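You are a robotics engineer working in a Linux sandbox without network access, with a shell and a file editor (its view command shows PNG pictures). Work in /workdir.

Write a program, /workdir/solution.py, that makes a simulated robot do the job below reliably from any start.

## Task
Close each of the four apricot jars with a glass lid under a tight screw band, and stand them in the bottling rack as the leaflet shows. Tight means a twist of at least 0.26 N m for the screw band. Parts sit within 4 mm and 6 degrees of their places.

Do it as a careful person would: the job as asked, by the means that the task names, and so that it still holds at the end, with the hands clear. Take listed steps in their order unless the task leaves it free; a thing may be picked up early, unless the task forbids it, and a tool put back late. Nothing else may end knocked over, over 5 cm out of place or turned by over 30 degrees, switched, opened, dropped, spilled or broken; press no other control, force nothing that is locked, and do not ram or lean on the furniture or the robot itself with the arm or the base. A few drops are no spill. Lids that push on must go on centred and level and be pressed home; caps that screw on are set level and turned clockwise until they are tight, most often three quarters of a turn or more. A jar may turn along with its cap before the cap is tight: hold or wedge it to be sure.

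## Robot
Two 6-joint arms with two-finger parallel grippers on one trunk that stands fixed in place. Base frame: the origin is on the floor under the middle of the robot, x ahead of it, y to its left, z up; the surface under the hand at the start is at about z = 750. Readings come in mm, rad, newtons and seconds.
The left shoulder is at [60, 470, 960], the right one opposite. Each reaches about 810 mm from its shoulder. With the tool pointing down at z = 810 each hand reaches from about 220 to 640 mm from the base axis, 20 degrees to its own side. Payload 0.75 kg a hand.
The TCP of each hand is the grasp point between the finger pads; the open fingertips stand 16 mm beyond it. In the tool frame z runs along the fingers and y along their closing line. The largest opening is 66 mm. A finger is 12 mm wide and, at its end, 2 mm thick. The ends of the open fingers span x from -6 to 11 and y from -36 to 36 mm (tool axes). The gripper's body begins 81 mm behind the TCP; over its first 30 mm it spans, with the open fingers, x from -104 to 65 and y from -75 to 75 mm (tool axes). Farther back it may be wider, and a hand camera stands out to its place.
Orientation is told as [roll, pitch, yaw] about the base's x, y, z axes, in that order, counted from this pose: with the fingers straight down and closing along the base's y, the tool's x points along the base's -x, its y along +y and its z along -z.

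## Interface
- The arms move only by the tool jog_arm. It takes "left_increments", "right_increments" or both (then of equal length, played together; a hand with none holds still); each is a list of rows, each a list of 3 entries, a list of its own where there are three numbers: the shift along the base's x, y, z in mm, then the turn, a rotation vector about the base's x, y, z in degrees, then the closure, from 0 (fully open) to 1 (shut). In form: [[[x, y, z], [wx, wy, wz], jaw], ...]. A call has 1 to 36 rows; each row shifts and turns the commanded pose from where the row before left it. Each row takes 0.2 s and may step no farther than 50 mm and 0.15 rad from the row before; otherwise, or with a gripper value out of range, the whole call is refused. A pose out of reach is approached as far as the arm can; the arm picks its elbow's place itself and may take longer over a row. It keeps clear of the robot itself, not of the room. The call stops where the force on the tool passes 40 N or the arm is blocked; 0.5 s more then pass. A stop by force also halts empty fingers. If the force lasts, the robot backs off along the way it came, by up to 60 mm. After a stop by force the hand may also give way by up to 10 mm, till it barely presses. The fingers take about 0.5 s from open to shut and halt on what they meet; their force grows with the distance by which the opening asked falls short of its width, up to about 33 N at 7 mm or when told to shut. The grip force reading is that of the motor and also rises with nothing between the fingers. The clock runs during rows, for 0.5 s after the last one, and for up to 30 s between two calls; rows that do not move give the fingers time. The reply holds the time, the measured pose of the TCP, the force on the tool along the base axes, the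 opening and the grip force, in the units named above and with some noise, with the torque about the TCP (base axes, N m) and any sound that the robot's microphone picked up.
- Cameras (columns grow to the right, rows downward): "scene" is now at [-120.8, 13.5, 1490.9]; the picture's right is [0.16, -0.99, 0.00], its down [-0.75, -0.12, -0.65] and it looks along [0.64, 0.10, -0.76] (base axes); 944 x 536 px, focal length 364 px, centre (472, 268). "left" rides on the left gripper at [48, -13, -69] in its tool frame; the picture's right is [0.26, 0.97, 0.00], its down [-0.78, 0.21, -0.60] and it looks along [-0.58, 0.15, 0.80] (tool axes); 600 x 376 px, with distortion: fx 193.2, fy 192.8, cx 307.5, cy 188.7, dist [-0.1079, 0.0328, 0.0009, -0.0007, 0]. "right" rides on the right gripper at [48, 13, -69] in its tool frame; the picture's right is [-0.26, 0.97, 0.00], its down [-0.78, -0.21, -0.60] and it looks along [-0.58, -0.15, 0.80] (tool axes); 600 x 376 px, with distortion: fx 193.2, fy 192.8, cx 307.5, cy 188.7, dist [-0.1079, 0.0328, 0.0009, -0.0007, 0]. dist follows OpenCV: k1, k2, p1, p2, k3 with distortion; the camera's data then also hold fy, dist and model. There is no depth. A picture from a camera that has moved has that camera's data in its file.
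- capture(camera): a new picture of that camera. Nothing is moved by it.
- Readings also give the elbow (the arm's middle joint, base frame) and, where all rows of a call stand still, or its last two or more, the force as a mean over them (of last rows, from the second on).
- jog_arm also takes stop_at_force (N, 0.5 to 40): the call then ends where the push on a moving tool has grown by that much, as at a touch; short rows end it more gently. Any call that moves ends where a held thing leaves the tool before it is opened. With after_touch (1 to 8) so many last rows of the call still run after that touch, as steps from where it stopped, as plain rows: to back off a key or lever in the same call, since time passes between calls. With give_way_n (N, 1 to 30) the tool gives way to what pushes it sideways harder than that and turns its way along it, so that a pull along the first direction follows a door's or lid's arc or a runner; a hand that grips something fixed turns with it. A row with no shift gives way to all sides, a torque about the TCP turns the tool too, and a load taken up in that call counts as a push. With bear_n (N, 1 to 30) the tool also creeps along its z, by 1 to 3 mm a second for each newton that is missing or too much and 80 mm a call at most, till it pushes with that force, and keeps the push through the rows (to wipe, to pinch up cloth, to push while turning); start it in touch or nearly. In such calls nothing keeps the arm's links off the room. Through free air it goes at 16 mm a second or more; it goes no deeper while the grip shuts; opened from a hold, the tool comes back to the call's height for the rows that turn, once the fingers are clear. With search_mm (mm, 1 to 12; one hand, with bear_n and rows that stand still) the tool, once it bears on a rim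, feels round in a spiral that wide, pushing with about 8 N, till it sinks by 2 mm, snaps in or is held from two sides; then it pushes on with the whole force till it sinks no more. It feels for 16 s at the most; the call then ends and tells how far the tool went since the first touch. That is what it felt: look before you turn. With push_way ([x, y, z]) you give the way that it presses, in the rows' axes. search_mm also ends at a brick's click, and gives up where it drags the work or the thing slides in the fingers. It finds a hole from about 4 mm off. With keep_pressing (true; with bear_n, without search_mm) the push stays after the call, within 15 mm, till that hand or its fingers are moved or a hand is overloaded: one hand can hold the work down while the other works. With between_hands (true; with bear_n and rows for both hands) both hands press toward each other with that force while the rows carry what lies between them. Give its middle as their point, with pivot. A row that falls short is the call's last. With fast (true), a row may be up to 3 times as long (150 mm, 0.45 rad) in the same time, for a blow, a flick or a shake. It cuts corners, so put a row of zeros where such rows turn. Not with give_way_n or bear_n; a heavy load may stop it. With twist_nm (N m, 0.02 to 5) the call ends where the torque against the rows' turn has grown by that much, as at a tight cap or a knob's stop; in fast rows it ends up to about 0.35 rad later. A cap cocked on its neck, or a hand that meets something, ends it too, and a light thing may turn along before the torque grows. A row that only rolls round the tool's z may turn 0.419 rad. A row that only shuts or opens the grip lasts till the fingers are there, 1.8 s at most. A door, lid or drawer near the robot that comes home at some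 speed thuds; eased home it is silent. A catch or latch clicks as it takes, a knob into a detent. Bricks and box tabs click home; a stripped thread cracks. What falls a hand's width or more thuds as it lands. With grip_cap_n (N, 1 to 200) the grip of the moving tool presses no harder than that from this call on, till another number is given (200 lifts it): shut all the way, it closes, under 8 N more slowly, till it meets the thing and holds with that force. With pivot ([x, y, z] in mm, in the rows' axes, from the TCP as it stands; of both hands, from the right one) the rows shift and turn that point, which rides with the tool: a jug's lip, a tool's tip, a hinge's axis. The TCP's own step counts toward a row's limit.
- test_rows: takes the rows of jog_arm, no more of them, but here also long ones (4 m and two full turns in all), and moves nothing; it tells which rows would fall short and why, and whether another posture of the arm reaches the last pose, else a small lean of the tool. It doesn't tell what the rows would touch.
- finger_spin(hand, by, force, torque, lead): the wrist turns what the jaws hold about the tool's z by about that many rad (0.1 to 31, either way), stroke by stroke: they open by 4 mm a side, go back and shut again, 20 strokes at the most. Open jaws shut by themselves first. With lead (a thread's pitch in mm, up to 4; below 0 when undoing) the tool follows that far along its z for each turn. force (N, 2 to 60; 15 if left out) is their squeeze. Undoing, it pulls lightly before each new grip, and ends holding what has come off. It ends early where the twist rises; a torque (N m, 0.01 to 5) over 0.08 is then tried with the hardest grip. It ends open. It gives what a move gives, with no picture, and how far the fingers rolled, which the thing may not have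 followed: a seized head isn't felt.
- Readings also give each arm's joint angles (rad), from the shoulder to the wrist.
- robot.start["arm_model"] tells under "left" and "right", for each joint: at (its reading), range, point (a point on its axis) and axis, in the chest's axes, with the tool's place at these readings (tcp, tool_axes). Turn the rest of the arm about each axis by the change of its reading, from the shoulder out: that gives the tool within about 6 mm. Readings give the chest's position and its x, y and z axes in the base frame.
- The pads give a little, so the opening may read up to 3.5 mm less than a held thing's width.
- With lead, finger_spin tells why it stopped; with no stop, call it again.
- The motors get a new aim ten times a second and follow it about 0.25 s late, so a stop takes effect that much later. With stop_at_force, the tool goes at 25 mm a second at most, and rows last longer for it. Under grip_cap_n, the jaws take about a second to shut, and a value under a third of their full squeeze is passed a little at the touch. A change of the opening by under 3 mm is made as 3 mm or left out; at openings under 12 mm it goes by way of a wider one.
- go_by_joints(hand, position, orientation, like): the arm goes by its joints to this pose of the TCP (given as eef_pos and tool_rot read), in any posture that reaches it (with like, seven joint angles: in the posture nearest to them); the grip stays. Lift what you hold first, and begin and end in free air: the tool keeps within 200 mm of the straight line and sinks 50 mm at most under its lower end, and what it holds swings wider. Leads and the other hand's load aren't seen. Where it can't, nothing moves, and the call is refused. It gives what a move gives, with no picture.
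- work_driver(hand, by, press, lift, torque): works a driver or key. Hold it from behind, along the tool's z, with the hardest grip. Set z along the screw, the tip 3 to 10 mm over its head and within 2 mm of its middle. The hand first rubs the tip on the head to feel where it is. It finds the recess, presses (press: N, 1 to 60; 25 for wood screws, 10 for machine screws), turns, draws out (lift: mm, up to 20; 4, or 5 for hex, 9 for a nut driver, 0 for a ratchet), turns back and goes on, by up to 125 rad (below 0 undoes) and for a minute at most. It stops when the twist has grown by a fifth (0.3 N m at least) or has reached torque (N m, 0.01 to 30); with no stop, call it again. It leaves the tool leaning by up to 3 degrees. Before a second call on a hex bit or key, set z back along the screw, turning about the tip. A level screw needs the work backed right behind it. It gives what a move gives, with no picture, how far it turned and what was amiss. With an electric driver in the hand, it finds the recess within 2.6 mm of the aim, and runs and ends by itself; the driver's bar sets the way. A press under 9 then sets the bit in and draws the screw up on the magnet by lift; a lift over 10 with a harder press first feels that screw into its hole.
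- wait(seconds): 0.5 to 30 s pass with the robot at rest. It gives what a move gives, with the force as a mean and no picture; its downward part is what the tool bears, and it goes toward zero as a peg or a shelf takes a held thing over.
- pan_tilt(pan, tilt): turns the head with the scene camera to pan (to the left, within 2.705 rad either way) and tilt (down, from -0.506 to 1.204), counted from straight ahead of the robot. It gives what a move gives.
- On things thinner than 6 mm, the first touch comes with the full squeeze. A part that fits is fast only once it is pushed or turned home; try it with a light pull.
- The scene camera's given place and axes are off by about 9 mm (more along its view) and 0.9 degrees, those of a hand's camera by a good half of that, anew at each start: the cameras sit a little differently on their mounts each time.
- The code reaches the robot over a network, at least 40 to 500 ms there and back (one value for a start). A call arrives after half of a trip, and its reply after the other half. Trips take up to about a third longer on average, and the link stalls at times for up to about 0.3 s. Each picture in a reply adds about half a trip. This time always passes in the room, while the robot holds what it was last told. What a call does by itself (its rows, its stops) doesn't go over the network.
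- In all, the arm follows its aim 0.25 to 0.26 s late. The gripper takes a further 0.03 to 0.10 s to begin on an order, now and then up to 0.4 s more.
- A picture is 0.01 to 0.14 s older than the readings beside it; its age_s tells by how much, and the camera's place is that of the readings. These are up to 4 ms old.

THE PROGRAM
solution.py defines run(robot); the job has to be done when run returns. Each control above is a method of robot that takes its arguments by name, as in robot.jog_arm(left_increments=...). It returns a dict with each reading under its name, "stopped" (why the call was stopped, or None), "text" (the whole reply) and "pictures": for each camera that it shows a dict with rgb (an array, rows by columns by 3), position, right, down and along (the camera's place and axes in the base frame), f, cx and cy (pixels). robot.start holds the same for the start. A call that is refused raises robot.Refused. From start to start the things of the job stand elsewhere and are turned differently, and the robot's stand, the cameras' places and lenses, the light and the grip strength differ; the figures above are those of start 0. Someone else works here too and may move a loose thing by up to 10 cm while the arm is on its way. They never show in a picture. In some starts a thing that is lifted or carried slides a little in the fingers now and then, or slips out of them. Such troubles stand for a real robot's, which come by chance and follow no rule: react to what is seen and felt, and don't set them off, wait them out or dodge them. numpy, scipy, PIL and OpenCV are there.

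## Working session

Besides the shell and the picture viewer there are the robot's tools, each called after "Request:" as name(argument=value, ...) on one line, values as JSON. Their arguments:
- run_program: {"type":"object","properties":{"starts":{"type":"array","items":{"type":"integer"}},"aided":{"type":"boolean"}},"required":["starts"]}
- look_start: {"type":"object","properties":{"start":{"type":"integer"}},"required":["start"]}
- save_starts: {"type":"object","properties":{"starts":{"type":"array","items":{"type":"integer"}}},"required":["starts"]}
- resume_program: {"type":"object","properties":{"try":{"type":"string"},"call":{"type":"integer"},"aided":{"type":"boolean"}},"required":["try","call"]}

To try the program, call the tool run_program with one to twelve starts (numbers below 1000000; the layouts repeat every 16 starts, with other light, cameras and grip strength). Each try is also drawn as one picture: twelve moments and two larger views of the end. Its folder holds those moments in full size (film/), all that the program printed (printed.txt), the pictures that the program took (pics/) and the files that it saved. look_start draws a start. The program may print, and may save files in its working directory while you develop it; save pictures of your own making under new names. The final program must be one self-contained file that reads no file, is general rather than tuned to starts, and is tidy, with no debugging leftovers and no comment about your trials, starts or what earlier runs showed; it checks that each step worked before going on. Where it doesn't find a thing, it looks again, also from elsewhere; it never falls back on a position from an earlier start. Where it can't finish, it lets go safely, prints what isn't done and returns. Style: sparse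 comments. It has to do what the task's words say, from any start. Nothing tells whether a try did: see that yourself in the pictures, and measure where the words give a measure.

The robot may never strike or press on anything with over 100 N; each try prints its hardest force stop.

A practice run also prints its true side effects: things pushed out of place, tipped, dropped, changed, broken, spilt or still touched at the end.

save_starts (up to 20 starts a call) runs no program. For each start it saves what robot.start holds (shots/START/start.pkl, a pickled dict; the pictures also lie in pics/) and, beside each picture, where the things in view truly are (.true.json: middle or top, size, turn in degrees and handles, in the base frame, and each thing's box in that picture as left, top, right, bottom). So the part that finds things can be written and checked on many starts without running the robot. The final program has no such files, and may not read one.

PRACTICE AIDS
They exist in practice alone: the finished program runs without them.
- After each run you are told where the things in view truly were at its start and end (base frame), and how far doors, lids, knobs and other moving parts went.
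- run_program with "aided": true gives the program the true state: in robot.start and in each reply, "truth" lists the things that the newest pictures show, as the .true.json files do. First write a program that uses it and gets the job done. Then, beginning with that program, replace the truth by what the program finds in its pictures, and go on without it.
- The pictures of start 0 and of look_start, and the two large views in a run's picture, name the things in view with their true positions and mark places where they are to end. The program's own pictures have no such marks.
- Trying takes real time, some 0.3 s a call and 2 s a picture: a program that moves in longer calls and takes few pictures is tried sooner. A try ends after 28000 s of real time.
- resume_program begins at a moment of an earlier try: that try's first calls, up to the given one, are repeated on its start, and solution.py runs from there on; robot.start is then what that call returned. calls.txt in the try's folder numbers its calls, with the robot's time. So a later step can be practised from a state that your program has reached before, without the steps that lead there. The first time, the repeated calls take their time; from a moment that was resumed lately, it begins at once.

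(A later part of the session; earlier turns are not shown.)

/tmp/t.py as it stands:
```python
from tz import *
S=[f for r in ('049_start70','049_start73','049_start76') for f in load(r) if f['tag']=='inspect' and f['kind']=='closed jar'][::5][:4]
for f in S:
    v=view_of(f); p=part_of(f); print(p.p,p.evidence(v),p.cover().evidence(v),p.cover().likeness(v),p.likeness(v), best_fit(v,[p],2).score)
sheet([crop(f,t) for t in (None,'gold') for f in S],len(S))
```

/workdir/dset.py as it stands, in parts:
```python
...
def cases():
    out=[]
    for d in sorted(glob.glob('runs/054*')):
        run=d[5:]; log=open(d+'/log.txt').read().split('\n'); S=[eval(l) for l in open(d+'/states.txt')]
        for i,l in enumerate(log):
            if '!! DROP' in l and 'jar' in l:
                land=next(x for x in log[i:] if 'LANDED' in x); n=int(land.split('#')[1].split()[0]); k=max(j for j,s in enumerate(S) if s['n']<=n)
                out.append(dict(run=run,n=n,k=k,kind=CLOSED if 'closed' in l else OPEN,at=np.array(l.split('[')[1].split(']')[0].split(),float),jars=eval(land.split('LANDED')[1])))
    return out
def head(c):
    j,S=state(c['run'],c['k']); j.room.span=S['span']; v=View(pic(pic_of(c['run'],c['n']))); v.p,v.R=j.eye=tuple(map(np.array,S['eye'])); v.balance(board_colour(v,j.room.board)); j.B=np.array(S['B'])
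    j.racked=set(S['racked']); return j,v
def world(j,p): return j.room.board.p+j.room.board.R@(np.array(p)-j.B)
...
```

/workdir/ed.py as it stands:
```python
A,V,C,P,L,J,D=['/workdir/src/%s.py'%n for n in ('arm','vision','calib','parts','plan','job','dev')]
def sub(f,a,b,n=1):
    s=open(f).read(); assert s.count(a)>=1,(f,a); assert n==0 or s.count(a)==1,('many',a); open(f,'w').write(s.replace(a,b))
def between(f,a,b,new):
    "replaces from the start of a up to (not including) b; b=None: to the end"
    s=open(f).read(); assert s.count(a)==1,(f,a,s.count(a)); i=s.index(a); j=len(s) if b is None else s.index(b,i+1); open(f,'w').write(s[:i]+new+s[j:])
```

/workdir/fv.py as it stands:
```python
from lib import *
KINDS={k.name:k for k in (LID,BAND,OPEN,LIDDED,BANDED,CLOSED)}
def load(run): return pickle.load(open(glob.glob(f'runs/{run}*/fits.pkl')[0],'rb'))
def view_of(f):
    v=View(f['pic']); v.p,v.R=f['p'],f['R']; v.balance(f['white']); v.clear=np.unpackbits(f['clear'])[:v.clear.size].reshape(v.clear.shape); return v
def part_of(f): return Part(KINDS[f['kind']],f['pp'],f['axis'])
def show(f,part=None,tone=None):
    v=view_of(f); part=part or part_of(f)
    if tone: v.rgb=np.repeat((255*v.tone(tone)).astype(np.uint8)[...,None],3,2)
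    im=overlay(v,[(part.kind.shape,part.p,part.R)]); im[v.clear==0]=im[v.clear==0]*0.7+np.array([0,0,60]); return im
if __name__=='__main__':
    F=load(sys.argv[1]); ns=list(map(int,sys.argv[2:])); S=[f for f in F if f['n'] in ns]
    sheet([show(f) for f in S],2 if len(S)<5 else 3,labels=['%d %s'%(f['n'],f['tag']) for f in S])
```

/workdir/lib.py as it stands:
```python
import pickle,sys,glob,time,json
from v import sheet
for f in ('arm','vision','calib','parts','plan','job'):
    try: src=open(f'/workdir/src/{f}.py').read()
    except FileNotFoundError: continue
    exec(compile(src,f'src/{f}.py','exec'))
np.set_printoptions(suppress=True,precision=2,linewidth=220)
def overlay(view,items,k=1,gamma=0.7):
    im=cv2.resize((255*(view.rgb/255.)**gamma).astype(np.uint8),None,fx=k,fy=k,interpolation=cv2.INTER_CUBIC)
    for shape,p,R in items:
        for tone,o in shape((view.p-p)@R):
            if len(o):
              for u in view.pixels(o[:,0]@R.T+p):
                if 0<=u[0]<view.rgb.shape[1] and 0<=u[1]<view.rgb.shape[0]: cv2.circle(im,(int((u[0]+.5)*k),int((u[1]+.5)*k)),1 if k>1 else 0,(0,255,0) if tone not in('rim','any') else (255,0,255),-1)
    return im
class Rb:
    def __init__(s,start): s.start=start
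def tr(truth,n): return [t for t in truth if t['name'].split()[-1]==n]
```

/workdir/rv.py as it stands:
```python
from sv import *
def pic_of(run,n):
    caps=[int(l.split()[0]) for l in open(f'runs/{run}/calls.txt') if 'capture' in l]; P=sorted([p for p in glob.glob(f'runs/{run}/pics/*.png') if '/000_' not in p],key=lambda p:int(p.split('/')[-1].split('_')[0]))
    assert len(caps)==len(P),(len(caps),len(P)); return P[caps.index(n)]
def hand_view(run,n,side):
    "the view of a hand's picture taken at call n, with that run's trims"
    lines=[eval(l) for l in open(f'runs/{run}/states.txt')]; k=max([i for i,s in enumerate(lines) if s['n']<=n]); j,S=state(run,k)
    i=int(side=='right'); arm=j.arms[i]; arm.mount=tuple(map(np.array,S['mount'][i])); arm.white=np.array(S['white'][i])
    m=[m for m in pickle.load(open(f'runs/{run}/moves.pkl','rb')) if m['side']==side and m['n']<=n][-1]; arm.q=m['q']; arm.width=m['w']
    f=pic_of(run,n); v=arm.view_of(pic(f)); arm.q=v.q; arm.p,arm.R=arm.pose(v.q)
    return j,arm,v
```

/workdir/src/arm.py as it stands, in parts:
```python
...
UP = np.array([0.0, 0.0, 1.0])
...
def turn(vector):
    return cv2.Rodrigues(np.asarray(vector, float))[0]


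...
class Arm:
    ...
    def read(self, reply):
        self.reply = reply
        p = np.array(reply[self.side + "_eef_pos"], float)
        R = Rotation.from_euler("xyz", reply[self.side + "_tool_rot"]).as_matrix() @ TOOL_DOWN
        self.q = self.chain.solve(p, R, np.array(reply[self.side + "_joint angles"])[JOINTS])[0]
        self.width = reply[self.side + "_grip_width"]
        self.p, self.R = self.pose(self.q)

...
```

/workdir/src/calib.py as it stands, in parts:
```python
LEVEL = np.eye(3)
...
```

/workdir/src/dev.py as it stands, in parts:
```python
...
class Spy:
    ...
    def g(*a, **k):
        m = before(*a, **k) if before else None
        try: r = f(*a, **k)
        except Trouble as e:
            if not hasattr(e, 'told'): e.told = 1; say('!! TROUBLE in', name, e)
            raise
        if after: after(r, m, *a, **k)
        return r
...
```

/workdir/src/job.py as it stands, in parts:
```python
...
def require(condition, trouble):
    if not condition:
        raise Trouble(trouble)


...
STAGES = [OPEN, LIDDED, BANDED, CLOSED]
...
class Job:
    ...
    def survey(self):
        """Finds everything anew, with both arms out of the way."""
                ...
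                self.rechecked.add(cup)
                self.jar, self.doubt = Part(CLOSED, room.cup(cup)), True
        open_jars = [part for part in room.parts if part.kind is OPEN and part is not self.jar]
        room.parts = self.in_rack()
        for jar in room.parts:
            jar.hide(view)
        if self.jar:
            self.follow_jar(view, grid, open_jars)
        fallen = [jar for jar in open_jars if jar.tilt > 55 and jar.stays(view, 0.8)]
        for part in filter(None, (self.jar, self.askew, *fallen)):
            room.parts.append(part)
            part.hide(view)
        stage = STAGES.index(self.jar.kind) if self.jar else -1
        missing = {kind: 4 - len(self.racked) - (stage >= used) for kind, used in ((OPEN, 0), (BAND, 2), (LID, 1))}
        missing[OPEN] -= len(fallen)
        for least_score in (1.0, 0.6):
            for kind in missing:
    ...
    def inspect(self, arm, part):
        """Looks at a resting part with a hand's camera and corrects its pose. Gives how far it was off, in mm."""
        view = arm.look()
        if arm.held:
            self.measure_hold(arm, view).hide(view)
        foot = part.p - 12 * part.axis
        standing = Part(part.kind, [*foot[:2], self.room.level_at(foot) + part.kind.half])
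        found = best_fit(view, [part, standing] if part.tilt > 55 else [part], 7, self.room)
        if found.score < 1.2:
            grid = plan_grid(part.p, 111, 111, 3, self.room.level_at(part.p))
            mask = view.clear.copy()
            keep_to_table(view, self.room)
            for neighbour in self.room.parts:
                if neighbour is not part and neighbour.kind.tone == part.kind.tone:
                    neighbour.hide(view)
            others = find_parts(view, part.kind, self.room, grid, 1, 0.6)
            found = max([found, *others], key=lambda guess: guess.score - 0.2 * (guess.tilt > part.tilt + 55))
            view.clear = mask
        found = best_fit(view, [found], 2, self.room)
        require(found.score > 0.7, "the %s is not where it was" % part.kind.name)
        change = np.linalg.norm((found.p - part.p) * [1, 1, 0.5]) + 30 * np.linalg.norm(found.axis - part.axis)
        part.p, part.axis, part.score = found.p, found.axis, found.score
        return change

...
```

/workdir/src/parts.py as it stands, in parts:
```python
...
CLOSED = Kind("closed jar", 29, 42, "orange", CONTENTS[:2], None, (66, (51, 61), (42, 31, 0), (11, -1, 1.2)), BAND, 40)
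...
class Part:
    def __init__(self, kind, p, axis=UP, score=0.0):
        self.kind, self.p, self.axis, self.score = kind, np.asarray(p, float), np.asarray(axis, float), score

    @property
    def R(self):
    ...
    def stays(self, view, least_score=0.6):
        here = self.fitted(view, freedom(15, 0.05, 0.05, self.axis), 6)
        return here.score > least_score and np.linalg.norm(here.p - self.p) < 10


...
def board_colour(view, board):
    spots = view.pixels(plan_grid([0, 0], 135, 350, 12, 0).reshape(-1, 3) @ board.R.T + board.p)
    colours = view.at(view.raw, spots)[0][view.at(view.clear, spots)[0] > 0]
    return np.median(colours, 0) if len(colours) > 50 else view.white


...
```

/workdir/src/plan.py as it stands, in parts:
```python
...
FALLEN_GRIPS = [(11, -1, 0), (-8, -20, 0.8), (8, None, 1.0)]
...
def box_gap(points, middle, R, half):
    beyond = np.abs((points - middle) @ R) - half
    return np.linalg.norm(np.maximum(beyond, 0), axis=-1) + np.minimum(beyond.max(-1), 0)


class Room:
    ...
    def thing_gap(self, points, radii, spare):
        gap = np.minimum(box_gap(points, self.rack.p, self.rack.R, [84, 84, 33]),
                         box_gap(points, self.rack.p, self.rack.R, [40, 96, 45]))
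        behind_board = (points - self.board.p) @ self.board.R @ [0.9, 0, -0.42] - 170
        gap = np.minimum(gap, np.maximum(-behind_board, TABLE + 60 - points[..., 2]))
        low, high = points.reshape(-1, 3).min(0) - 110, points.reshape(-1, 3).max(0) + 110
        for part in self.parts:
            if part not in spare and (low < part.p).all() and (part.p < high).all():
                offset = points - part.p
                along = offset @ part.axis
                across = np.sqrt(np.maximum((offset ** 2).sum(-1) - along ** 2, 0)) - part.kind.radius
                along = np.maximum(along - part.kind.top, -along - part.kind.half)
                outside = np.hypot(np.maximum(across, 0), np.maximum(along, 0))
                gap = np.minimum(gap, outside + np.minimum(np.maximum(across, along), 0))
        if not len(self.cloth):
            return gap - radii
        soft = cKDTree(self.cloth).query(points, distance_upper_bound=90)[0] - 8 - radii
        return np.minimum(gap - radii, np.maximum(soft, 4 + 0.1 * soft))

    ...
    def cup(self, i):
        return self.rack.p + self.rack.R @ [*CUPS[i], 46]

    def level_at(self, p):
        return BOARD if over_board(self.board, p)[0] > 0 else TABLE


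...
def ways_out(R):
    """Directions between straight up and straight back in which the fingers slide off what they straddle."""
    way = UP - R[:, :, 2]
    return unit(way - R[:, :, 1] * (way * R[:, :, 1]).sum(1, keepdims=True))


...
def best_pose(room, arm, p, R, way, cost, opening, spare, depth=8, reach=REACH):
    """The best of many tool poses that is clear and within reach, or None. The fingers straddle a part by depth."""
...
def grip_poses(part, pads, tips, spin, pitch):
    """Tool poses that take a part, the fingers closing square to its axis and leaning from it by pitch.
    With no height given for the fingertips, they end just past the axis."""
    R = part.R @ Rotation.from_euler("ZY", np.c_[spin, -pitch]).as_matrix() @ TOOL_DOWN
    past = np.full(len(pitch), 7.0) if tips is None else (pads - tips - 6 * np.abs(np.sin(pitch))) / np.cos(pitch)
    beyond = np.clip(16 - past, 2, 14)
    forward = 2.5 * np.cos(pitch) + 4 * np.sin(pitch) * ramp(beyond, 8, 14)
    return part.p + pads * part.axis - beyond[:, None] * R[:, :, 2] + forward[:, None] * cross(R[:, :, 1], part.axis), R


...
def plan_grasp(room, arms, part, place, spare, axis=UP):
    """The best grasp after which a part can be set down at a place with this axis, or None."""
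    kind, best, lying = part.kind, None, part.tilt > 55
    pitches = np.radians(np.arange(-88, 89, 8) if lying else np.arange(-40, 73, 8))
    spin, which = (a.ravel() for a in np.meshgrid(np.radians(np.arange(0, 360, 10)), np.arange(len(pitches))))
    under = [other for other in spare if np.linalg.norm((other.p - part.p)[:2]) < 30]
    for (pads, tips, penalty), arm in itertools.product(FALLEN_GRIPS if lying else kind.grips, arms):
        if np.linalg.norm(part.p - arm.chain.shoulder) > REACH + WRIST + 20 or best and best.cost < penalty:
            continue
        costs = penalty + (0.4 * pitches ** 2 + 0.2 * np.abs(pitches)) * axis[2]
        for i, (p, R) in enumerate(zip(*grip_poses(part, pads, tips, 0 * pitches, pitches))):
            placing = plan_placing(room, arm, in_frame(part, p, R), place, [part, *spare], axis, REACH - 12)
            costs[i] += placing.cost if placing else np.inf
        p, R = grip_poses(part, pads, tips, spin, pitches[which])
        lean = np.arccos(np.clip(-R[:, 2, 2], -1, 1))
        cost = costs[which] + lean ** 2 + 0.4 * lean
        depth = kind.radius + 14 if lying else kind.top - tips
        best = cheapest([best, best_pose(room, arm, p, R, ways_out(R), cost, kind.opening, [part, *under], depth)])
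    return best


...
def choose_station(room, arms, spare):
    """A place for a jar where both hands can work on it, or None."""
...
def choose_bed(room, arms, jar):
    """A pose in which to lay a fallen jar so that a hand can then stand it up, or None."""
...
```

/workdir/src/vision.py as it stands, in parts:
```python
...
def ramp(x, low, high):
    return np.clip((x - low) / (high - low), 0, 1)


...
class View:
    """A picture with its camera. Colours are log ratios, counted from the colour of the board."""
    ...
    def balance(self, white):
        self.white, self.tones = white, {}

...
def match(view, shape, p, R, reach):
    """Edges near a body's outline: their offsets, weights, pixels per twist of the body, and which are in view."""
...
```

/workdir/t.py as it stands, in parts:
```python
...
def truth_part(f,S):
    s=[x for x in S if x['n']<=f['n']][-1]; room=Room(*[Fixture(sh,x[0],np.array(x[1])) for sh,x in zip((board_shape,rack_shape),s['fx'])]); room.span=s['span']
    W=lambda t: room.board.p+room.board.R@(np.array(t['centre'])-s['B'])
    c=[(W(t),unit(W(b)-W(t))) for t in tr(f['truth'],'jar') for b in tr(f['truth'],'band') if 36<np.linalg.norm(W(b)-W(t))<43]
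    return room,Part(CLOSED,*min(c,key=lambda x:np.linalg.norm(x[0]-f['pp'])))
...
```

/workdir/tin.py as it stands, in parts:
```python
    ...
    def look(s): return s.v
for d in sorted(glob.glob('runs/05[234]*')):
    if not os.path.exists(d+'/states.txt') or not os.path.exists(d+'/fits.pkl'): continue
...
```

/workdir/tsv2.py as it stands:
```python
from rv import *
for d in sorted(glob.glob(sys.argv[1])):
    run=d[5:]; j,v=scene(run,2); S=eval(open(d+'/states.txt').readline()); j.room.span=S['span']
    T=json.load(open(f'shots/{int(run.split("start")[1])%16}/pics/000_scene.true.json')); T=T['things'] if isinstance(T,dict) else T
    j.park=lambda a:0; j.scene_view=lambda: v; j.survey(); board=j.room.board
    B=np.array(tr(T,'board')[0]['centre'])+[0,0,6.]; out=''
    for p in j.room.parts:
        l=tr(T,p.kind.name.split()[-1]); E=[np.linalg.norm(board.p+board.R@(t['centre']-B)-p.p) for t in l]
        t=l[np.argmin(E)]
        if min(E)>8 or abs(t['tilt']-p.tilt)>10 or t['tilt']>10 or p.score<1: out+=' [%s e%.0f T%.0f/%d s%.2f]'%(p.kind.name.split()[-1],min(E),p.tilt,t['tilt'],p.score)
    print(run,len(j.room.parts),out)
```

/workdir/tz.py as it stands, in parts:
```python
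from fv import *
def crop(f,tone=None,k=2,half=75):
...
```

View /tmp/b.png

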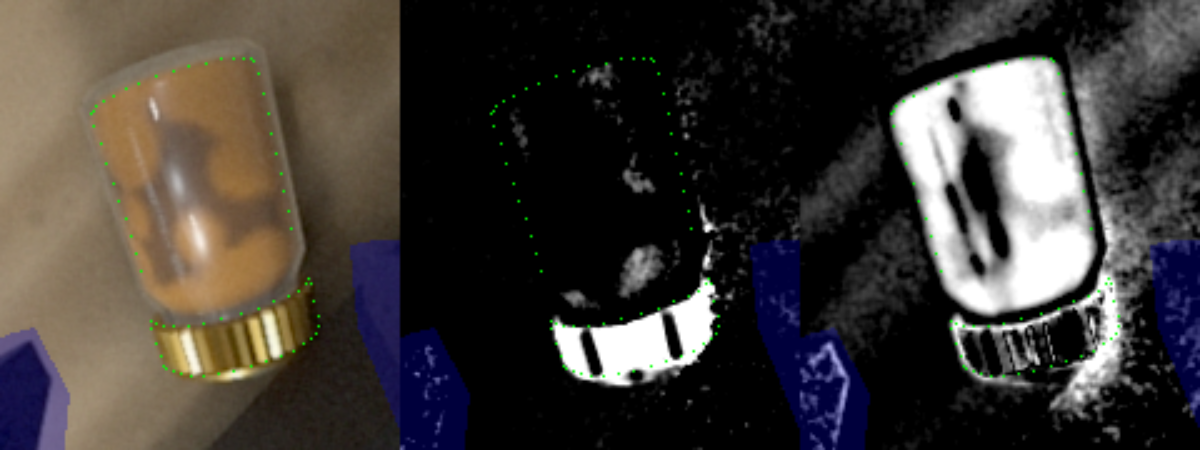

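```bash
cd /workdir && cat > e.py <<'EOF'
from ed import *
sub(P,'''        self.kind, self.p, self.axis, self.score = kind, np.asarray(p, float), np.asarray(axis, float), score
''','''        self.kind, self.p, self.axis, self.score = kind, np.asarray(p, float), np.asarray(axis, float), score
        self.seen_closely = False
''')
sub(J,"if jar.tilt > 55 and jar.stays(view, 0.8)]","if jar.tilt > 55 and jar.seen_closely and jar.stays(view)]")
sub(J,'''        require(found.score > 0.7, "the %s is not where it was" % part.kind.name)
''','''        part.seen_closely = found.score > 0.7
        require(part.seen_closely, "the %s is not where it was" % part.kind.name)
''')
EOF
python3 e.py; sed -i "s#glob.glob('runs/054\*')#glob.glob('runs/05[45]*')#" dset.py
cat > tsd.py <<'EOF'
# whole survey on the head views after each drop
from dset import *
half=int(sys.argv[1])
for i,c in enumerate([c for c in cases() if sys.argv[2] in c['run'] and c['kind'] is CLOSED]):
    if i%2!=half: continue
    j,v=head(c); room=j.room; S=[eval(l) for l in open(f"runs/{c['run']}/states.txt")]
    j.park=lambda a:0
    log=open(f"runs/{c['run']}/log.txt").read().split('\n'); ns=[int(l.split('#')[1].split()[0]) for l in log if ' survey ' in l]
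    nb=max(n for n in ns if n<c['n']); vb=View(pic(pic_of(c['run'],nb))); vb.p,vb.R=j.eye; vb.balance(board_colour(vb,room.board))
    kb=max(k for k,s in enumerate(S) if s['n']<=nb); K={k.name:k for k in STAGES}; x=S[kb]['jar']; j.jar=x and Part(K[x[0]],x[1],x[2])
    j.scene_view=lambda: vb; j.survey()
    at=c['at']; j.jar=Part(CLOSED,[*at[:2],room.level_at(at)+42]) if c['kind'] is CLOSED else None
    j.scene_view=lambda: v; t=time.time(); j.survey(); t=time.time()-t
    q,tl=min([x for x in c['jars'] if x[0][2]!=808],key=lambda x:np.linalg.norm((x[0]-at)[:2])); P=world(j,q); f=j.jar
    out='%s T%d: e%.0f T%.0f s%.2f'%(q,tl,np.linalg.norm(f.p-P),f.tilt,f.score)
    if q[2]>805 and f.score:
        st=choose_station(room,j.arms,[f]); g=plan_grasp(room,j.arms,f,st,[]); bed=None if g else choose_bed(room,j.arms,f); out+=' '+('direct %.1f'%g.cost if g else 'bed' if bed else 'NONE')
    print(c['run'][-3:],c['n'],'t%.0f'%t,out,flush=True)
EOF
(python3 tsd.py 0 05 > /tmp/a.txt 2>&1 &  python3 tsd.py 1 05 > /tmp/b.txt 2>&1; wait); sort /tmp/a.txt /tmp/b.txt
```

```text
144 289 t2 [320, -20, 778] T90: e2 T90 s1.38
146 259 t2 [500, 122, 820] T89: e6 T93 s1.25 NONE
147 241 t2 [475, -70, 804] T0: e272 T78 s0.82
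147 411 t1 [425, -11, 807] T7: e7 T0 s0.00
148 455 t2 [510, 58, 817] T75: e6 T84 s1.18 direct 3.8
150 871 t1 [224, -126, 778] T90: e1 T90 s1.33
152 786 t2 [228, -84, 778] T90: e1 T90 s1.37
154 470 t1 [340, 0, 792] T0: e2 T0 s0.00
154 892 t1 [416, -28, 791] T90: e0 T90 s1.15
157 277 t3 [453, -14, 818] T78: e2 T76 s0.98 direct 2.7
157 451 t3 [457, -20, 816] T50: e61 T0 s0.00
157 622 t4 [457, -20, 816] T50: e228 T90 s1.39 bed
158 447 t2 [503, 117, 806] T61: e3 T60 s1.20 NONE
162 283 t3 [325, 141, 778] T90: e1 T90 s1.21
163 284 t2 [504, 100, 813] T60: e6 T57 s0.85 direct 3.2
164 280 t2 [339, 53, 778] T90: e3 T96 s0.94
166 239 t2 [422, 2, 790] T90: e2 T90 s1.32
166 502 t2 [503, -138, 819] T91: e4 T94 s1.15 NONE
167 273 t2 [325, -39, 778] T90: e2 T90 s1.30
167 502 t3 [510, -13, 835] T0: e39 T0 s1.39 direct 0.9
168 237 t2 [537, 19, 819] T109: e4 T118 s0.83 NONE
170 252 t2 [316, -32, 778] T90: e1 T90 s1.31
170 481 t2 [321, 7, 778] T90: e1 T90 s1.31
172 266 t2 [533, -29, 820] T118: e4 T121 s1.07 NONE
173 275 t2 [429, 191, 804] T0: e336 T90 s1.40
174 280 t3 [357, 58, 778] T90: e2 T90 s1.30
174 507 t3 [552, -7, 828] T22: e2 T23 s1.21 direct 1.8
```

```bash
cd /workdir && grep -n "CUPS =" -A24 src/vision.py | cut -c1-150; python3 - <<'EOF'
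import json
T=json.load(open('/workdir/shots/0/pics/000_scene.true.json')); T=T['things'] if isinstance(T,dict) else T
print([t for t in T if 'rack' in t['name']])
EOF
```

```text
169:CUPS = [(x, y) for x in (45, -45) for y in (-45, 45)]
170-
171-
172-def match(view, shape, p, R, reach):
173-    """Edges near a body's outline: their offsets, weights, pixels per twist of the body, and which are in view."""
174-    found = []
175-    for tone, outline in shape((view.p - p) @ R):
176-        if len(outline):
177-            outline = outline @ R.T
178-            lever = outline[:, 0].copy()
179-            outline[:, 0] += p
180-            offset, weight, gain, seen = view.edges(outline, tone, reach)
181-            found.append((offset, weight, np.hstack([gain, cross(lever, gain) / LEVER]), seen))
182-    return [np.concatenate(part) for part in zip(*found)]
183-
184-
185-def align(view, shape, p, R, expected, stiffness, reaches):
186-    """Moves a body till its outline lies on the picture's edges; stiffness ties it to the expected pose."""
187-    for reach in reaches:
188-        offset, weight, gain, seen = match(view, shape, p, R, reach)
189-        pull, step = twist_between(p, R, *expected), np.zeros(6)
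190-        for scale in (reach / 2, reach / 3, reach / 4):
191-            w = weight / (1 + ((offset - gain @ step) / scale) ** 2) / max(1, scale) ** 2
192-            firmness = (gain.T * w) @ gain + stiffness
193-            step = np.linalg.solve(firmness, (gain.T * w) @ offset + stiffness @ pull)
[{'name': 'bottling rack', 'centre': [505.0, -60.0, 784.0], 'size': [191.0, 176.0, 44.0], 'yaw': -90.0, 'tilt': 0, 'foot_top_z': [762.0, 806.0], 'box': [499, 239, 575, 300]}]
```

```bash
cd /workdir && grep -n "^def rack_shape" -A12 src/vision.py | cut -c1-150; cat > e.py <<'EOF'
from ed import *
sub(L,'''        gap = np.minimum(box_gap(points, self.rack.p, self.rack.R, [84, 84, 33]),
                         box_gap(points, self.rack.p, self.rack.R, [40, 96, 45]))
''','''        folded = np.abs((points - self.rack.p) @ self.rack.R)
        gap = np.minimum(box_gap(folded, 0, LEVEL, [84, 84, 33]), box_gap(folded, [0, 87, 0], LEVEL, [40, 9, 45]))
''')
EOF
python3 e.py; (python3 tsd.py 0 05 > /tmp/a.txt 2>&1 &  python3 tsd.py 1 05 > /tmp/b.txt 2>&1; wait); sort /tmp/a.txt /tmp/b.txt | grep "direct\|bed\|NONE"
```

```text
156:def rack_shape(eye):
157-    return [("metal", np.vstack(slab(88, 88, 3.8, eye, 8))),
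158-            ("rim", np.vstack([circle(33.7, 31.5, 28, cup) for cup in CUPS]))]
159-
160-
161-def fingers_shape(eye):
162-    """The ends of the open fingers, in the tool's frame."""
163-    edges = np.vstack([stroke([8.2, 36.6, 13], [13.5, 47.1, -12], [1, 1, 0], 16),
164-                       stroke([-3.2, 33.3, 13], [-16.1, 36.6, -24], [-1, -1, 0], 20),
165-                       stroke([-0.6, 33, 16], [6.1, 33, 16], UP, 4)])
166-    return [("dark", np.vstack([edges, edges * [1, -1, 1]]))]
167-
168-
146 259 t2 [500, 122, 820] T89: e6 T93 s1.25 direct 3.4
148 455 t2 [510, 58, 817] T75: e6 T84 s1.18 direct 3.5
157 277 t3 [453, -14, 818] T78: e2 T76 s0.98 direct 2.7
157 622 t4 [457, -20, 816] T50: e228 T90 s1.39 bed
158 447 t2 [503, 117, 806] T61: e3 T60 s1.20 NONE
163 284 t2 [504, 100, 813] T60: e6 T57 s0.85 direct 1.7
166 502 t2 [503, -138, 819] T91: e4 T94 s1.15 bed
167 502 t3 [510, -13, 835] T0: e39 T0 s1.39 direct 0.9
168 237 t3 [537, 19, 819] T109: e4 T118 s0.83 NONE
172 266 t2 [533, -29, 820] T118: e4 T121 s1.07 NONE
174 507 t3 [552, -7, 828] T22: e2 T23 s1.21 direct 1.8
```

```bash
cd /workdir && cat > e.py <<'EOF'
from ed import *
sub(L,'''    pitches = np.radians(np.arange(-88, 89, 8) if lying else np.arange(-40, 73, 8))
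''','''    widest = 88 if axis[2] > 0.5 else 128
    pitches = np.radians(np.arange(-widest, widest + 1, 8) if lying else np.arange(-40, 73, 8))
''')
sub(L,'''    past = np.full(len(pitch), 7.0) if tips is None else (pads - tips - 6 * np.abs(np.sin(pitch))) / np.cos(pitch)
''','''    cos, sin = np.cos(pitch), np.sin(pitch)
    past = np.full(len(pitch), 7.0) if tips is None else (pads - tips - 6 * np.abs(sin)) / np.abs(cos)
''')
sub(L,"forward = 2.5 * np.cos(pitch) + 4 * np.sin(pitch) * ramp(beyond, 8, 14)","forward = 2.5 * cos + 4 * sin * ramp(beyond, 8, 14)")
EOF
python3 e.py; (python3 tsd.py 0 055 > /tmp/a.txt 2>&1 &  python3 tsd.py 1 055 > /tmp/b.txt 2>&1; wait); sort /tmp/a.txt /tmp/b.txt | grep "direct\|bed\|NONE"; cat > t2.py <<'EOF'
from fv import *
exec(open('t.py').read().split('ims=[]')[0].split('from fv import *')[1])
class FA:
    held=None
    def look(s): return s.v
for run,lo,hi in (('055_start167',503,580),('055_start168',238,290),('055_start172',267,310),('055_start174',508,530),('055_start173',276,300),('055_start163',285,330),('055_start166',503,515)):
    S=[eval(l) for l in open(f'runs/{run}/states.txt')]
    for f in [f for f in load(run) if lo<=f['n']<=hi and f['tag'] in('inspect','failed')][:5]:
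        room,T=truth_part(dict(f,pp=np.array([510,-13,835]) if '167' in run else f['pp']),S); j=Job.__new__(Job); j.room=room; room.parts=[Part(CLOSED,room.cup(i)) for i in [x for x in S if x['n']<=f['n']][-1]['racked']]; out=''
        for part in (part_of(f),Part(CLOSED,T.p+[3,-2,1],turn([0.05,0.08,0.05])@T.axis if T.tilt>2 else UP)):
            a=FA(); a.v=view_of(f)
            try: j.inspect(a,part); out+=' | e%2.0f ang%3.0f s%.2f'%(np.linalg.norm(part.p-T.p),np.degrees(np.arccos(min(1,part.axis@T.axis))),part.score)
            except Trouble: out+=' | lost'
        print(run[-3:],f['n'],'T%.0f'%T.tilt,'from e%.0f'%np.linalg.norm(f['pp']-T.p),out,flush=True)
EOF
python3 t2.py
```

```text
163 284 t2 [504, 100, 813] T60: e6 T57 s0.85 direct 1.7
166 502 t2 [503, -138, 819] T91: e4 T94 s1.15 bed
167 502 t3 [510, -13, 835] T0: e39 T0 s1.39 direct 0.9
168 237 t2 [537, 19, 819] T109: e4 T118 s0.83 NONE
172 266 t2 [533, -29, 820] T118: e4 T121 s1.07 NONE
174 507 t3 [552, -7, 828] T22: e2 T23 s1.21 direct 1.8
167 505 T0 from e39  | e 1 ang  0 s1.27 | e 1 ang  0 s1.25
167 516 T0 from e39  | e 3 ang  0 s1.23 | e 2 ang  0 s1.28
167 523 T0 from e39  | e 1 ang  0 s1.24 | e 1 ang  0 s1.25
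167 534 T0 from e31  | e 2 ang  0 s1.20 | e 2 ang  0 s1.26
167 537 T0 from e31  | e 2 ang  0 s1.05 | e 2 ang  0 s1.05
168 240 T109 from e62  | e 3 ang  1 s1.05 | e 3 ang  1 s1.05
168 278 T109 from e62  | lost | lost
168 285 T109 from e62  | e 3 ang  0 s1.03 | e 3 ang  0 s1.03
172 269 T118 from e50  | lost | lost
172 307 T118 from e50  | lost | lost
174 510 T23 from e22  | e 4 ang  1 s1.04 | e 4 ang  1 s1.05
174 518 T23 from e12  | e10 ang  1 s1.04 | e10 ang  1 s1.04
173 278 T90 from e2  | e 2 ang  1 s1.26 | e 2 ang  1 s1.26
173 284 T90 from e2  | e 3 ang  1 s0.86 | e 4 ang  2 s0.84
173 293 T90 from e2  | e 2 ang  1 s1.25 | e 2 ang  1 s1.24
173 299 T90 from e2  | e 3 ang  1 s0.86 | e 3 ang  1 s0.86
163 287 T60 from e2  | e 2 ang  1 s1.10 | e 2 ang  1 s1.11
163 293 T60 from e5  | e 5 ang  6 s1.02 | e 5 ang  6 s1.01
163 295 T60 from e6  | e 9 ang 10 s1.06 | e 9 ang 11 s0.97
163 300 T60 from e1  | e 1 ang  2 s1.02 | e 1 ang  2 s1.02
163 304 T60 from e2  | e 4 ang  7 s0.98 | e 5 ang  8 s0.98
166 505 T91 from e3  | e 4 ang  2 s1.31 | e 5 ang  2 s1.31
166 513 T91 from e3  | e 3 ang  2 s1.28 | e 4 ang  2 s1.29
```

```bash
cd /workdir && cat > t3.py <<'EOF'
from dset import *
exec(open('t.py').read().split('ims=[]')[0].split('from fv import *')[1])
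from fv import load
for run,n in (('055_start168',240),('055_start172',269)):
    c=[c for c in cases() if c['run']==run][-1]; j,v=head(c); S=[eval(l) for l in open(f'runs/{run}/states.txt')]; f=min(load(run),key=lambda f:abs(f['n']-n)); room,T=truth_part(f,S); room.parts=[T]
    for pads,tips,_ in FALLEN_GRIPS:
        pitches=np.radians(np.arange(-128,129,8)); spin,which=(a.ravel() for a in np.meshgrid(np.radians(np.arange(0,360,10)),np.arange(len(pitches))))
        p,R=grip_poses(T,pads,tips,spin,pitches[which]); lean=np.arccos(np.clip(-R[:,2,2],-1,1))
        for arm in j.arms:
            g=best_pose(room,arm,p,R,ways_out(R),lean**2,66,[T],43)
            print(run[-3:],pads,arm.side,g and 'c%.1f lean %.0f pitch %.0f'%(g.cost,np.degrees(np.arccos(-g.R[2,2])),np.degrees(np.arccos(-g.R[:,2]@T.axis))))
    t=time.time(); b=choose_bed(room,j.arms,T); print(b and (b.p,b.axis),time.time()-t)
EOF
python3 t3.py
```

```text
168 11 left None
168 11 right None
168 -8 left None
168 -8 right None
168 8 left None
168 8 right None
None 11.607317924499512
172 11 left None
172 11 right None
172 -8 left None
172 -8 right None
172 8 left None
172 8 right None
None 11.235834121704102
```

```bash
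cd /workdir && cat > e.py <<'EOF'
from ed import *
sub(L,'''    widest = 88 if axis[2] > 0.5 else 128
    pitches = np.radians(np.arange(-widest, widest + 1, 8) if lying else np.arange(-40, 73, 8))
''','''    pitches = np.radians(np.arange(-88, 89, 8) if lying else np.arange(-40, 73, 8))
''')
sub(L,"/ np.abs(cos)","/ cos")
EOF
python3 e.py; (python3 tsv2.py 'runs/053*' > /tmp/a.txt 2>&1 &  python3 tsv2.py 'runs/055*' > /tmp/b.txt 2>&1; wait); cat /tmp/a.txt /tmp/b.txt; sed -i "s/runs\/05\[234\]/runs\/05[345]/" tin.py; (python3 tin.py up 0 > /tmp/a.txt 2>&1 &  python3 tin.py up 1 > /tmp/b.txt 2>&1; wait); cat /tmp/a.txt /tmp/b.txt > /tmp/c.txt; python3 - <<'EOF'
import re
bad=0;n=0
for l in open('/tmp/c.txt'):
    f=l.split('|'); ok=[]; n+=1
    for x in f[1:]:
        m=re.match(r' e *(\d+) dz *(\S+) T *(\d+)',x); ok.append(bool(m) and int(m[1])<7 and int(m[3])<5)
    if not ok[0]: print(l.rstrip())
    bad+=not ok[1]
print(n,bad)
EOF
```

```text
053_start113 12 
053_start114 12  [band e1 T21/18 s1.50]
053_start116 12  [jar e14 T90/73 s1.14]
053_start117 12 
053_start118 12  [band e3 T26/20 s1.30]
053_start119 12  [lid e16 T0/30 s1.13]
053_start120 12  [band e2 T29/24 s1.30]
053_start121 12 
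053_start122 11  [lid e6 T45/33 s1.02]
053_start123 11 
053_start125 12  [jar e11 T90/90 s0.76]
053_start127 12  [lid e2 T34/38 s0.91]
055_start160 12  [band e3 T23/19 s1.48]
055_start161 12  [jar e2 T0/0 s0.94]
055_start162 12  [band e2 T22/18 s1.46] [jar e3 T0/0 s0.95]
055_start163 12 
055_start164 12  [jar e14 T90/73 s1.14]
055_start166 12  [band e3 T26/20 s1.36]
055_start167 12  [lid e17 T0/30 s1.07] [band e10 T0/0 s0.72]
055_start168 12  [band e2 T29/24 s1.35]
055_start170 12  [band e24 T0/0 s0.61] [lid e5 T45/33 s0.93]
055_start172 12  [band e2 T20/19 s1.53]
055_start173 12  [jar e10 T90/90 s0.71]
055_start174 12  [jar e1 T0/0 s0.88] [lid e12 T0/37 s0.77]
144 1036 o T  0 old e14 T  0 az   0  | lost                       | lost
147  414 c T  7 old e 8 T  0 az   0  | e10 dz -3 T  0 az   0 s1.14 | e 5 dz -3 T  0 az   0 s0.86
158  115 o T  0 old e 8 T  0 az   0  | e 8 dz -0 T  0 az   0 s1.10 | e 8 dz -0 T  0 az   0 s1.10
162  124 o T  0 old e 6 T  6 az-148  | e18 dz-13 T 18 az -98 s1.24 | e18 dz-13 T 18 az -98 s1.24
174  518 c T 22 old e12 T 69 az -18  | e10 dz  5 T 23 az -47 s1.02 | e10 dz  5 T 23 az -47 s1.02
117  603 o T  0 old e10 T  0 az   0  | e10 dz  0 T  0 az   0 s0.81 | e27 dz-13 T 90 az   2 s0.83
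144  292 c T  0 old e15 T  0 az   0  | lost                       | lost
144 1045 o T  0 old e14 T  0 az   0  | lost                       | lost
147  420 c T  7 old e 9 T  0 az   0  | e 9 dz -3 T  0 az   0 s1.11 | e 3 dz -3 T  0 az   0 s0.92
154  929 c T  0 old e 9 T  0 az   0  | e 9 dz  0 T  0 az   0 s1.29 | lost
162   82 o T  0 old e33 T 90 az -32  | e50 dz-25 T 90 az -45 s1.00 | e33 dz-13 T 90 az -32 s0.95
174  544 c T 22 old e13 T 49 az -53  | e 5 dz -4 T 28 az -47 s1.02 | e 1 dz -1 T 22 az -43 s0.85
185 60
```

```bash
cd /workdir && cat src/vision.py src/calib.py
```

```text
LEVER = 200.0


def twisted(p, R, twist):
    """A pose shifted by twist[:3] and turned in place by twist[3:] / LEVER."""
    return p + twist[:3], turn(twist[3:] / LEVER) @ R


def twist_between(p0, R0, p1, R1):
    return np.r_[p1 - p0, LEVER * turn_of(R1 @ R0.T)]


def ramp(x, low, high):
    return np.clip((x - low) / (high - low), 0, 1)


TONES = {
    "board": lambda light, red, yellow: ramp(red + yellow, 0.33, -0.02),
    "bright": lambda light, red, yellow: ramp(light - 1.5 * (red + yellow), -0.7, 0.1),
    "metal": lambda light, red, yellow: ramp(0.4 * red + yellow, 0.01, -0.11),
    "dark": lambda light, red, yellow: -1.5 * np.exp(light),
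    "rim": lambda light, red, yellow: 3 * light,
    "orange": lambda light, red, yellow: (ramp(red + 0.3 * yellow, 0.2, 0.48)
                                          * ramp(red - np.minimum(0.4 * yellow, 0.385), -0.08, 0)),
    "syrup": lambda light, red, yellow: 0.7 * (light + red + yellow),
    "gold": lambda light, red, yellow: ramp(yellow - 1.6 * red, -0.05, 0.15) * ramp(yellow, 0.15, 0.5),
    "green": lambda light, red, yellow: ramp(red, -0.02, -0.18) * ramp(yellow, 0.22, 0.1),
    "khaki": lambda light, red, yellow: ramp(yellow - 1.6 * red, 0.05, 0.15) * ramp(yellow, 0.5, 0.35),
    "any": lambda light, red, yellow: np.dstack([1.5 * light, 4 * red, 2.5 * yellow]),
    "faint": lambda light, red, yellow: np.dstack([3 * light, 8 * red, 5 * yellow]),
}


class View:
    """A picture with its camera. Colours are log ratios, counted from the colour of the board."""

    def __init__(self, picture):
        self.rgb = np.asarray(picture["rgb"])
        self.p = np.array(picture["position"], float)
        self.R = Rotation.from_matrix(np.array([picture["right"], picture["down"], picture["along"]]).T).as_matrix()
        self.focal = np.array([picture["f"], picture.get("fy", picture["f"])])
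        self.middle = np.array([picture["cx"], picture["cy"]])
        self.lens = picture.get("dist", [0] * 5)
        r, g, b = cv2.split(np.log(cv2.GaussianBlur(self.rgb.astype(np.float32), (0, 0), 0.7) + 4))
        self.raw = np.dstack([g, r - g, g - b])
        self.clear = np.ones(g.shape, np.uint8)
        self.balance(np.array([5, 0.04, 0.12]))

    def balance(self, white):
        self.white, self.tones = white, {}

    def tone(self, name):
        if name not in self.tones:
            self.tones[name] = TONES[name](*cv2.split(self.raw - np.float32(self.white))).astype(np.float32)
        return self.tones[name]

    def pixels(self, points):
        local = (points - self.p) @ self.R
        xy = local[..., :2] / np.maximum(local[..., 2:], 1e-3)
        xy = xy * np.minimum(1, 4 / (np.linalg.norm(xy, axis=-1, keepdims=True) + 1e-9))
        x, y, rr = xy[..., 0], xy[..., 1], (xy ** 2).sum(-1)
        k1, k2, p1, p2, k3 = self.lens
        gain = 1 + rr * (k1 + rr * (k2 + rr * k3))
        return self.middle + self.focal * np.stack([x * gain + 2 * p1 * x * y + p2 * (rr + 2 * x * x),
                                                    y * gain + 2 * p2 * x * y + p1 * (rr + 2 * y * y)], -1)

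    def at(self, image, pixels):
        grid = np.clip(pixels, -9, 9999).astype(np.float32)
        return cv2.remap(image, grid if grid.ndim == 3 else grid[None], None, cv2.INTER_LINEAR)

    def edges(self, outline, tone, reach):
        """For outline points (point, tangent, outward): pixels to the edge, its strength, and pixels per mm."""
        points, along, outward = outline.transpose(1, 0, 2)
        spot = self.pixels(points)
        slope = np.stack([self.pixels(points + 0.1 * e) - spot for e in np.eye(3)], -1) * 10
        tangent = unit(np.einsum("nij,nj->ni", slope, along))
        normal = tangent[:, ::-1] * [1, -1]
        gain = np.einsum("ni,nij->nj", normal, slope)
        side = np.where((gain * outward).sum(1) < 0, -1, 1)[:, None]
        normal, gain = normal * side, gain * side
        steps = np.arange(-int(2 * reach) - 4, int(2 * reach) + 5) / 2
        line = spot[:, None] + steps[:, None] * normal[:, None]
        profile = sum(self.at(self.tone(tone), line + s * tangent[:, None]) for s in (-1.5, 0, 1.5)) / 3
        inner, centre, outer = profile[:, :-6], profile[:, 3:-3], profile[:, 6:]
        if profile.ndim == 3:
            strength = np.linalg.norm(inner - outer, axis=2)
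        elif tone == "rim":
            strength = 2 * centre - inner - outer - 0.5 * np.abs(inner - outer)
        else:
            strength = inner - outer
        steps, rows = steps[3:-3], np.arange(len(spot))
        usable = self.at(self.clear, line)
        usable = (usable[:, :-6] & usable[:, 6:]) > 0
        merit = np.minimum(strength, 0.4 + 0.2 * strength) * np.exp(-0.5 * (steps / reach) ** 2) * usable
        best = merit[:, 1:-1].argmax(1) + 1
        for _ in range(2):
            best = np.clip(best + np.sign(strength[rows, best + 1] - strength[rows, best - 1]).astype(int)
                           * (np.maximum(strength[rows, best + 1], strength[rows, best - 1]) > strength[rows, best]),
                           1, len(steps) - 2)
        before, peak, after = (strength[rows, best + k] for k in (-1, 0, 1))
        offset = steps[best] + 0.25 * np.clip((after - before) / (2 * peak - before - after + 1e-6), -1, 1)
        seen = usable[:, len(steps) // 2]
        found = ramp(peak, 0.08, 0.3) * seen * usable[rows, best] * (peak >= np.maximum(before, after))
        return offset, found, gain, seen


def circle(radius, height, count=32, middle=(0, 0)):
    angle = (np.arange(count) + 0.5) * 2 * np.pi / count
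    out = np.stack([np.cos(angle), np.sin(angle), 0 * angle], 1)
    return np.stack([radius * out + [*middle, height], cross(UP, out), out], 1)


def stroke(a, b, outward, count):
    a, b = np.asarray(a, float), np.asarray(b, float)
    points = a + (np.arange(count)[:, None] + 0.5) / count * (b - a)
    return np.stack(np.broadcast_arrays(points, unit(b - a), np.asarray(outward, float)), 1)


def slab(half_x, half_y, top, eye, spacing):
    """The top edges of a flat box: those whose side face shows from eye, and the others."""
    parts = [np.zeros((0, 3, 3))], [np.zeros((0, 3, 3))]
    for out, half, length in (([1, 0, 0], half_x, half_y), ([-1, 0, 0], half_x, half_y),
                              ([0, 1, 0], half_y, half_x), ([0, -1, 0], half_y, half_x)):
        out = np.array(out, float)
        middle, along = half * out + UP * top, cross(UP, out) * length
        parts[int(eye @ out < half)].append(stroke(middle - along, middle + along, out, int(2 * length / spacing)))
    return np.vstack(parts[0]), np.vstack(parts[1])


def contour(profile, eye, count=36):
    """The outline of a convex round body with this (radius, height) profile, as seen from eye."""
    profile = np.array([(0, profile[0][1]), *profile, (0, profile[-1][1])], float)
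    normals = unit(np.diff(profile, axis=0)[:, ::-1] * [1, -1])
    out = circle(1, 0, count)[:, 2]
    facing = [nr * (out @ eye - r) + nh * (eye[2] - h) > 0 for (r, h), (nr, nh) in zip(profile, normals)]
    parts = []
    for i in range(1, len(normals)):
        (r, h), (nr, nh) = profile[i], normals[i]
        ring = circle(r, h, count)
        ring[:, 2] = ring[:, 0] - UP * profile[:, 1].mean()
        parts.append(ring[facing[i - 1] != facing[i]])
        grazing = (r - nh * (eye[2] - h) / nr) / (np.hypot(*eye[:2]) + 1e-9) if nr > 0.01 else 2
        for side in (-1, 1) if abs(grazing) < 1 else ():
            angle = np.arctan2(eye[1], eye[0]) + side * np.arccos(grazing)
            way, (r1, h1) = np.array([np.cos(angle), np.sin(angle), 0]), profile[i + 1]
            parts.append(stroke(r * way + h * UP, r1 * way + h1 * UP, nr * way + nh * UP, int((h1 - h) / 6) + 1))
    return np.vstack(parts)


def board_shape(eye):
    return list(zip(("bright", "board"), slab(150, 370, 0, eye, 8)))


def rack_shape(eye):
    return [("metal", np.vstack(slab(88, 88, 3.8, eye, 8))),
            ("rim", np.vstack([circle(33.7, 31.5, 28, cup) for cup in CUPS]))]


def fingers_shape(eye):
    """The ends of the open fingers, in the tool's frame."""
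    edges = np.vstack([stroke([8.2, 36.6, 13], [13.5, 47.1, -12], [1, 1, 0], 16),
                       stroke([-3.2, 33.3, 13], [-16.1, 36.6, -24], [-1, -1, 0], 20),
                       stroke([-0.6, 33, 16], [6.1, 33, 16], UP, 4)])
    return [("dark", np.vstack([edges, edges * [1, -1, 1]]))]


CUPS = [(x, y) for x in (45, -45) for y in (-45, 45)]


def match(view, shape, p, R, reach):
    """Edges near a body's outline: their offsets, weights, pixels per twist of the body, and which are in view."""
    found = []
    for tone, outline in shape((view.p - p) @ R):
        if len(outline):
            outline = outline @ R.T
            lever = outline[:, 0].copy()
            outline[:, 0] += p
            offset, weight, gain, seen = view.edges(outline, tone, reach)
            found.append((offset, weight, np.hstack([gain, cross(lever, gain) / LEVER]), seen))
    return [np.concatenate(part) for part in zip(*found)]


def align(view, shape, p, R, expected, stiffness, reaches):
    """Moves a body till its outline lies on the picture's edges; stiffness ties it to the expected pose."""
    for reach in reaches:
        offset, weight, gain, seen = match(view, shape, p, R, reach)
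        pull, step = twist_between(p, R, *expected), np.zeros(6)
        for scale in (reach / 2, reach / 3, reach / 4):
            w = weight / (1 + ((offset - gain @ step) / scale) ** 2) / max(1, scale) ** 2
            firmness = (gain.T * w) @ gain + stiffness
            step = np.linalg.solve(firmness, (gain.T * w) @ offset + stiffness @ pull)
        p, R = twisted(p, R, step)
    hits = (weight * np.exp(-0.5 * (offset - gain @ step) ** 2)).sum()
    return p, R, hits, seen.sum(), firmness


LEVEL = np.eye(3)
FLAT = [0, 1, 5]
CHANCE = np.random.default_rng(0)


def carried(lever):
    """Turns a twist about one point into the same twist about a point this far from it."""
    matrix = np.eye(6)
    matrix[:3, 3:] = cross(np.eye(3), lever).T / LEVER
    return matrix


def spring(shift, degrees):
    return np.diag(1 / np.r_[np.ones(3) * shift, np.ones(3) * np.radians(degrees) * LEVER] ** 2)


class Fixture:
    def __init__(self, shape, p, R):
        self.shape, self.p, self.R = shape, np.asarray(p, float), R


def sight(view, fixtures, shift, degrees, reaches, tries=1):
    """Corrects the pose of a view's camera by the outlines of known things. Gives the share of them found."""
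    outlines = []
    for thing in fixtures:
        for tone, outline in thing.shape((view.p - thing.p) @ thing.R):
            outline = outline @ thing.R.T
            outline[:, 0] += thing.p - view.p
            spot = view.pixels(outline[:, 0] + view.p)
            outlines.append((tone, outline[(np.abs(spot - view.middle) < view.middle + 60).all(1)]))
    if sum(len(outline) for _, outline in outlines) < 10:
        return 0
    stiffness, best = spring(shift, degrees), None
    for attempt in range(tries):
        start = twisted(view.p, LEVEL, CHANCE.normal(size=6) / np.sqrt(np.diag(stiffness)) * (attempt > 0))
        p, R, hits, seen, _ = align(view, lambda eye: outlines, *start, (view.p, LEVEL), stiffness, reaches)
        moved = twist_between(view.p, LEVEL, p, R)
        merit = hits - 0.5 * moved @ stiffness @ moved
        if best is None or merit > best[0]:
            best = merit, p, R, hits / (seen + 5)
    _, p, R, share = best
    view.p, view.R = view.p - (p - view.p) @ R, R.T @ view.R
    return share


TRIM_SPREAD = np.array([4, 2, 2, 8, 8, 8, 7, 5, 7, 2, 2, 2.0])


def sight_fingers(arm, views):
    """Finds where a hand's camera sits from how its fingers show. Gives a view of them with the room blurred away."""
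    own = copy.copy(views[0])
    own.raw, own.clear = np.mean([view.raw for view in views], 0), np.ones_like(own.clear)
    own.balance(np.median([view.white for view in views], 0))
    own.p, own.R = arm.mount
    sight(own, [Fixture(fingers_shape, 0 * UP, LEVEL)], 5, 0.3, (16, 12, 8, 6, 4, 3, 2.5), 16)
    arm.trim[6:] = twist_between(*arm.mount, own.p, own.R)
    return own


def adjust(arms, own_views, views, fixtures):
    """One least-squares step for the arms' trims, the fixtures' places and the views' camera poses."""
    first = 12 * len(arms) + 3 * len(fixtures)
    size = first + 6 * len(views)
    terms = []

    def term(columns, matrix, wanted, weight, scale, whole=False):
        terms.append((np.concatenate(columns), matrix, wanted, weight, scale, whole))

    for i, (arm, own) in enumerate(zip(arms, own_views)):
        term([12 * i + np.arange(12)], np.diag(1 / TRIM_SPREAD), -arm.trim / TRIM_SPREAD, 1, 99)
        own.p, own.R = twisted(*arm.mount, arm.trim[6:])
        offset, weight, gain, _ = match(own, fingers_shape, 0 * UP, LEVEL, 2.5)
        term([12 * i + 6 + np.arange(6)], -gain @ carried(-own.p), offset, weight, 0.8)
    for k, view in enumerate(views):
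        own, i = first + 6 * k + np.arange(6), arms.index(view.arm)
        p, R, sway = view.arm.camera(view.q)
        term([own, 12 * i + np.arange(12)], np.hstack([np.eye(6), -sway]) / 0.6,
             twist_between(view.p, view.R, p, R) / 0.6, 1, 5, True)
        for j, thing in enumerate(fixtures):
            offset, weight, gain, _ = match(view, thing.shape, thing.p, thing.R, 2.5)
            term([own, 12 * len(arms) + 3 * j + np.arange(3)],
                 np.hstack([-gain @ carried(thing.p - view.p), gain[:, FLAT]]), offset, weight, 0.8)
    step = np.zeros(size)
    for attempt in range(8):
        firmness, push = 1e-4 * np.eye(size), np.zeros(size)
        for columns, matrix, wanted, weight, scale, whole in terms:
            miss = (wanted - matrix @ step[columns]) ** 2
            w = weight / (1 + (miss.sum() if whole else miss) / scale ** 2)
            firmness[np.ix_(columns, columns)] += (matrix.T * w) @ matrix
            push[columns] += (matrix.T * w) @ wanted
        step = np.linalg.solve(firmness, push)
    for i, arm in enumerate(arms):
        arm.trim = arm.trim + step[12 * i:12 * i + 12]
    for j, thing in enumerate(fixtures):
        twist = np.zeros(6)
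        twist[FLAT] = step[12 * len(arms) + 3 * j:][:3]
        thing.p, thing.R = twisted(thing.p, thing.R, twist)
    for k, view in enumerate(views):
        view.p, view.R = twisted(view.p, view.R, step[first + 6 * k:][:6])


def calibrate(arms, views, fixtures):
    """Finds each arm's joint offsets and camera mount from views of the board and the rack."""
    own_views = [sight_fingers(arm, [view for view in views if view.arm is arm]) for arm in arms]
    for shift, degrees, reaches, tries in ((12, 3, (24, 16, 12, 8, 6, 4, 3, 2.5), 10), (4, 1, (10, 8, 6, 4, 3, 2.5), 4),
                                           (1.5, 0.4, (5, 4, 3, 2.5), 1), (1, 0.3, (3, 2.5), 1)):
        shares = []
        for arm in arms:
            arm.white = np.median([board_colour(view, fixtures[0]) for view in views if view.arm is arm], 0)
        for view in views:
            view.arm.locate(view)
            view.balance(np.r_[board_colour(view, fixtures[0])[0], view.arm.white[1:]])
            shares.append(sight(view, fixtures, shift, degrees, reaches, tries))
        for _ in range(3):
            adjust(arms, own_views, views, fixtures)
    return shares
```

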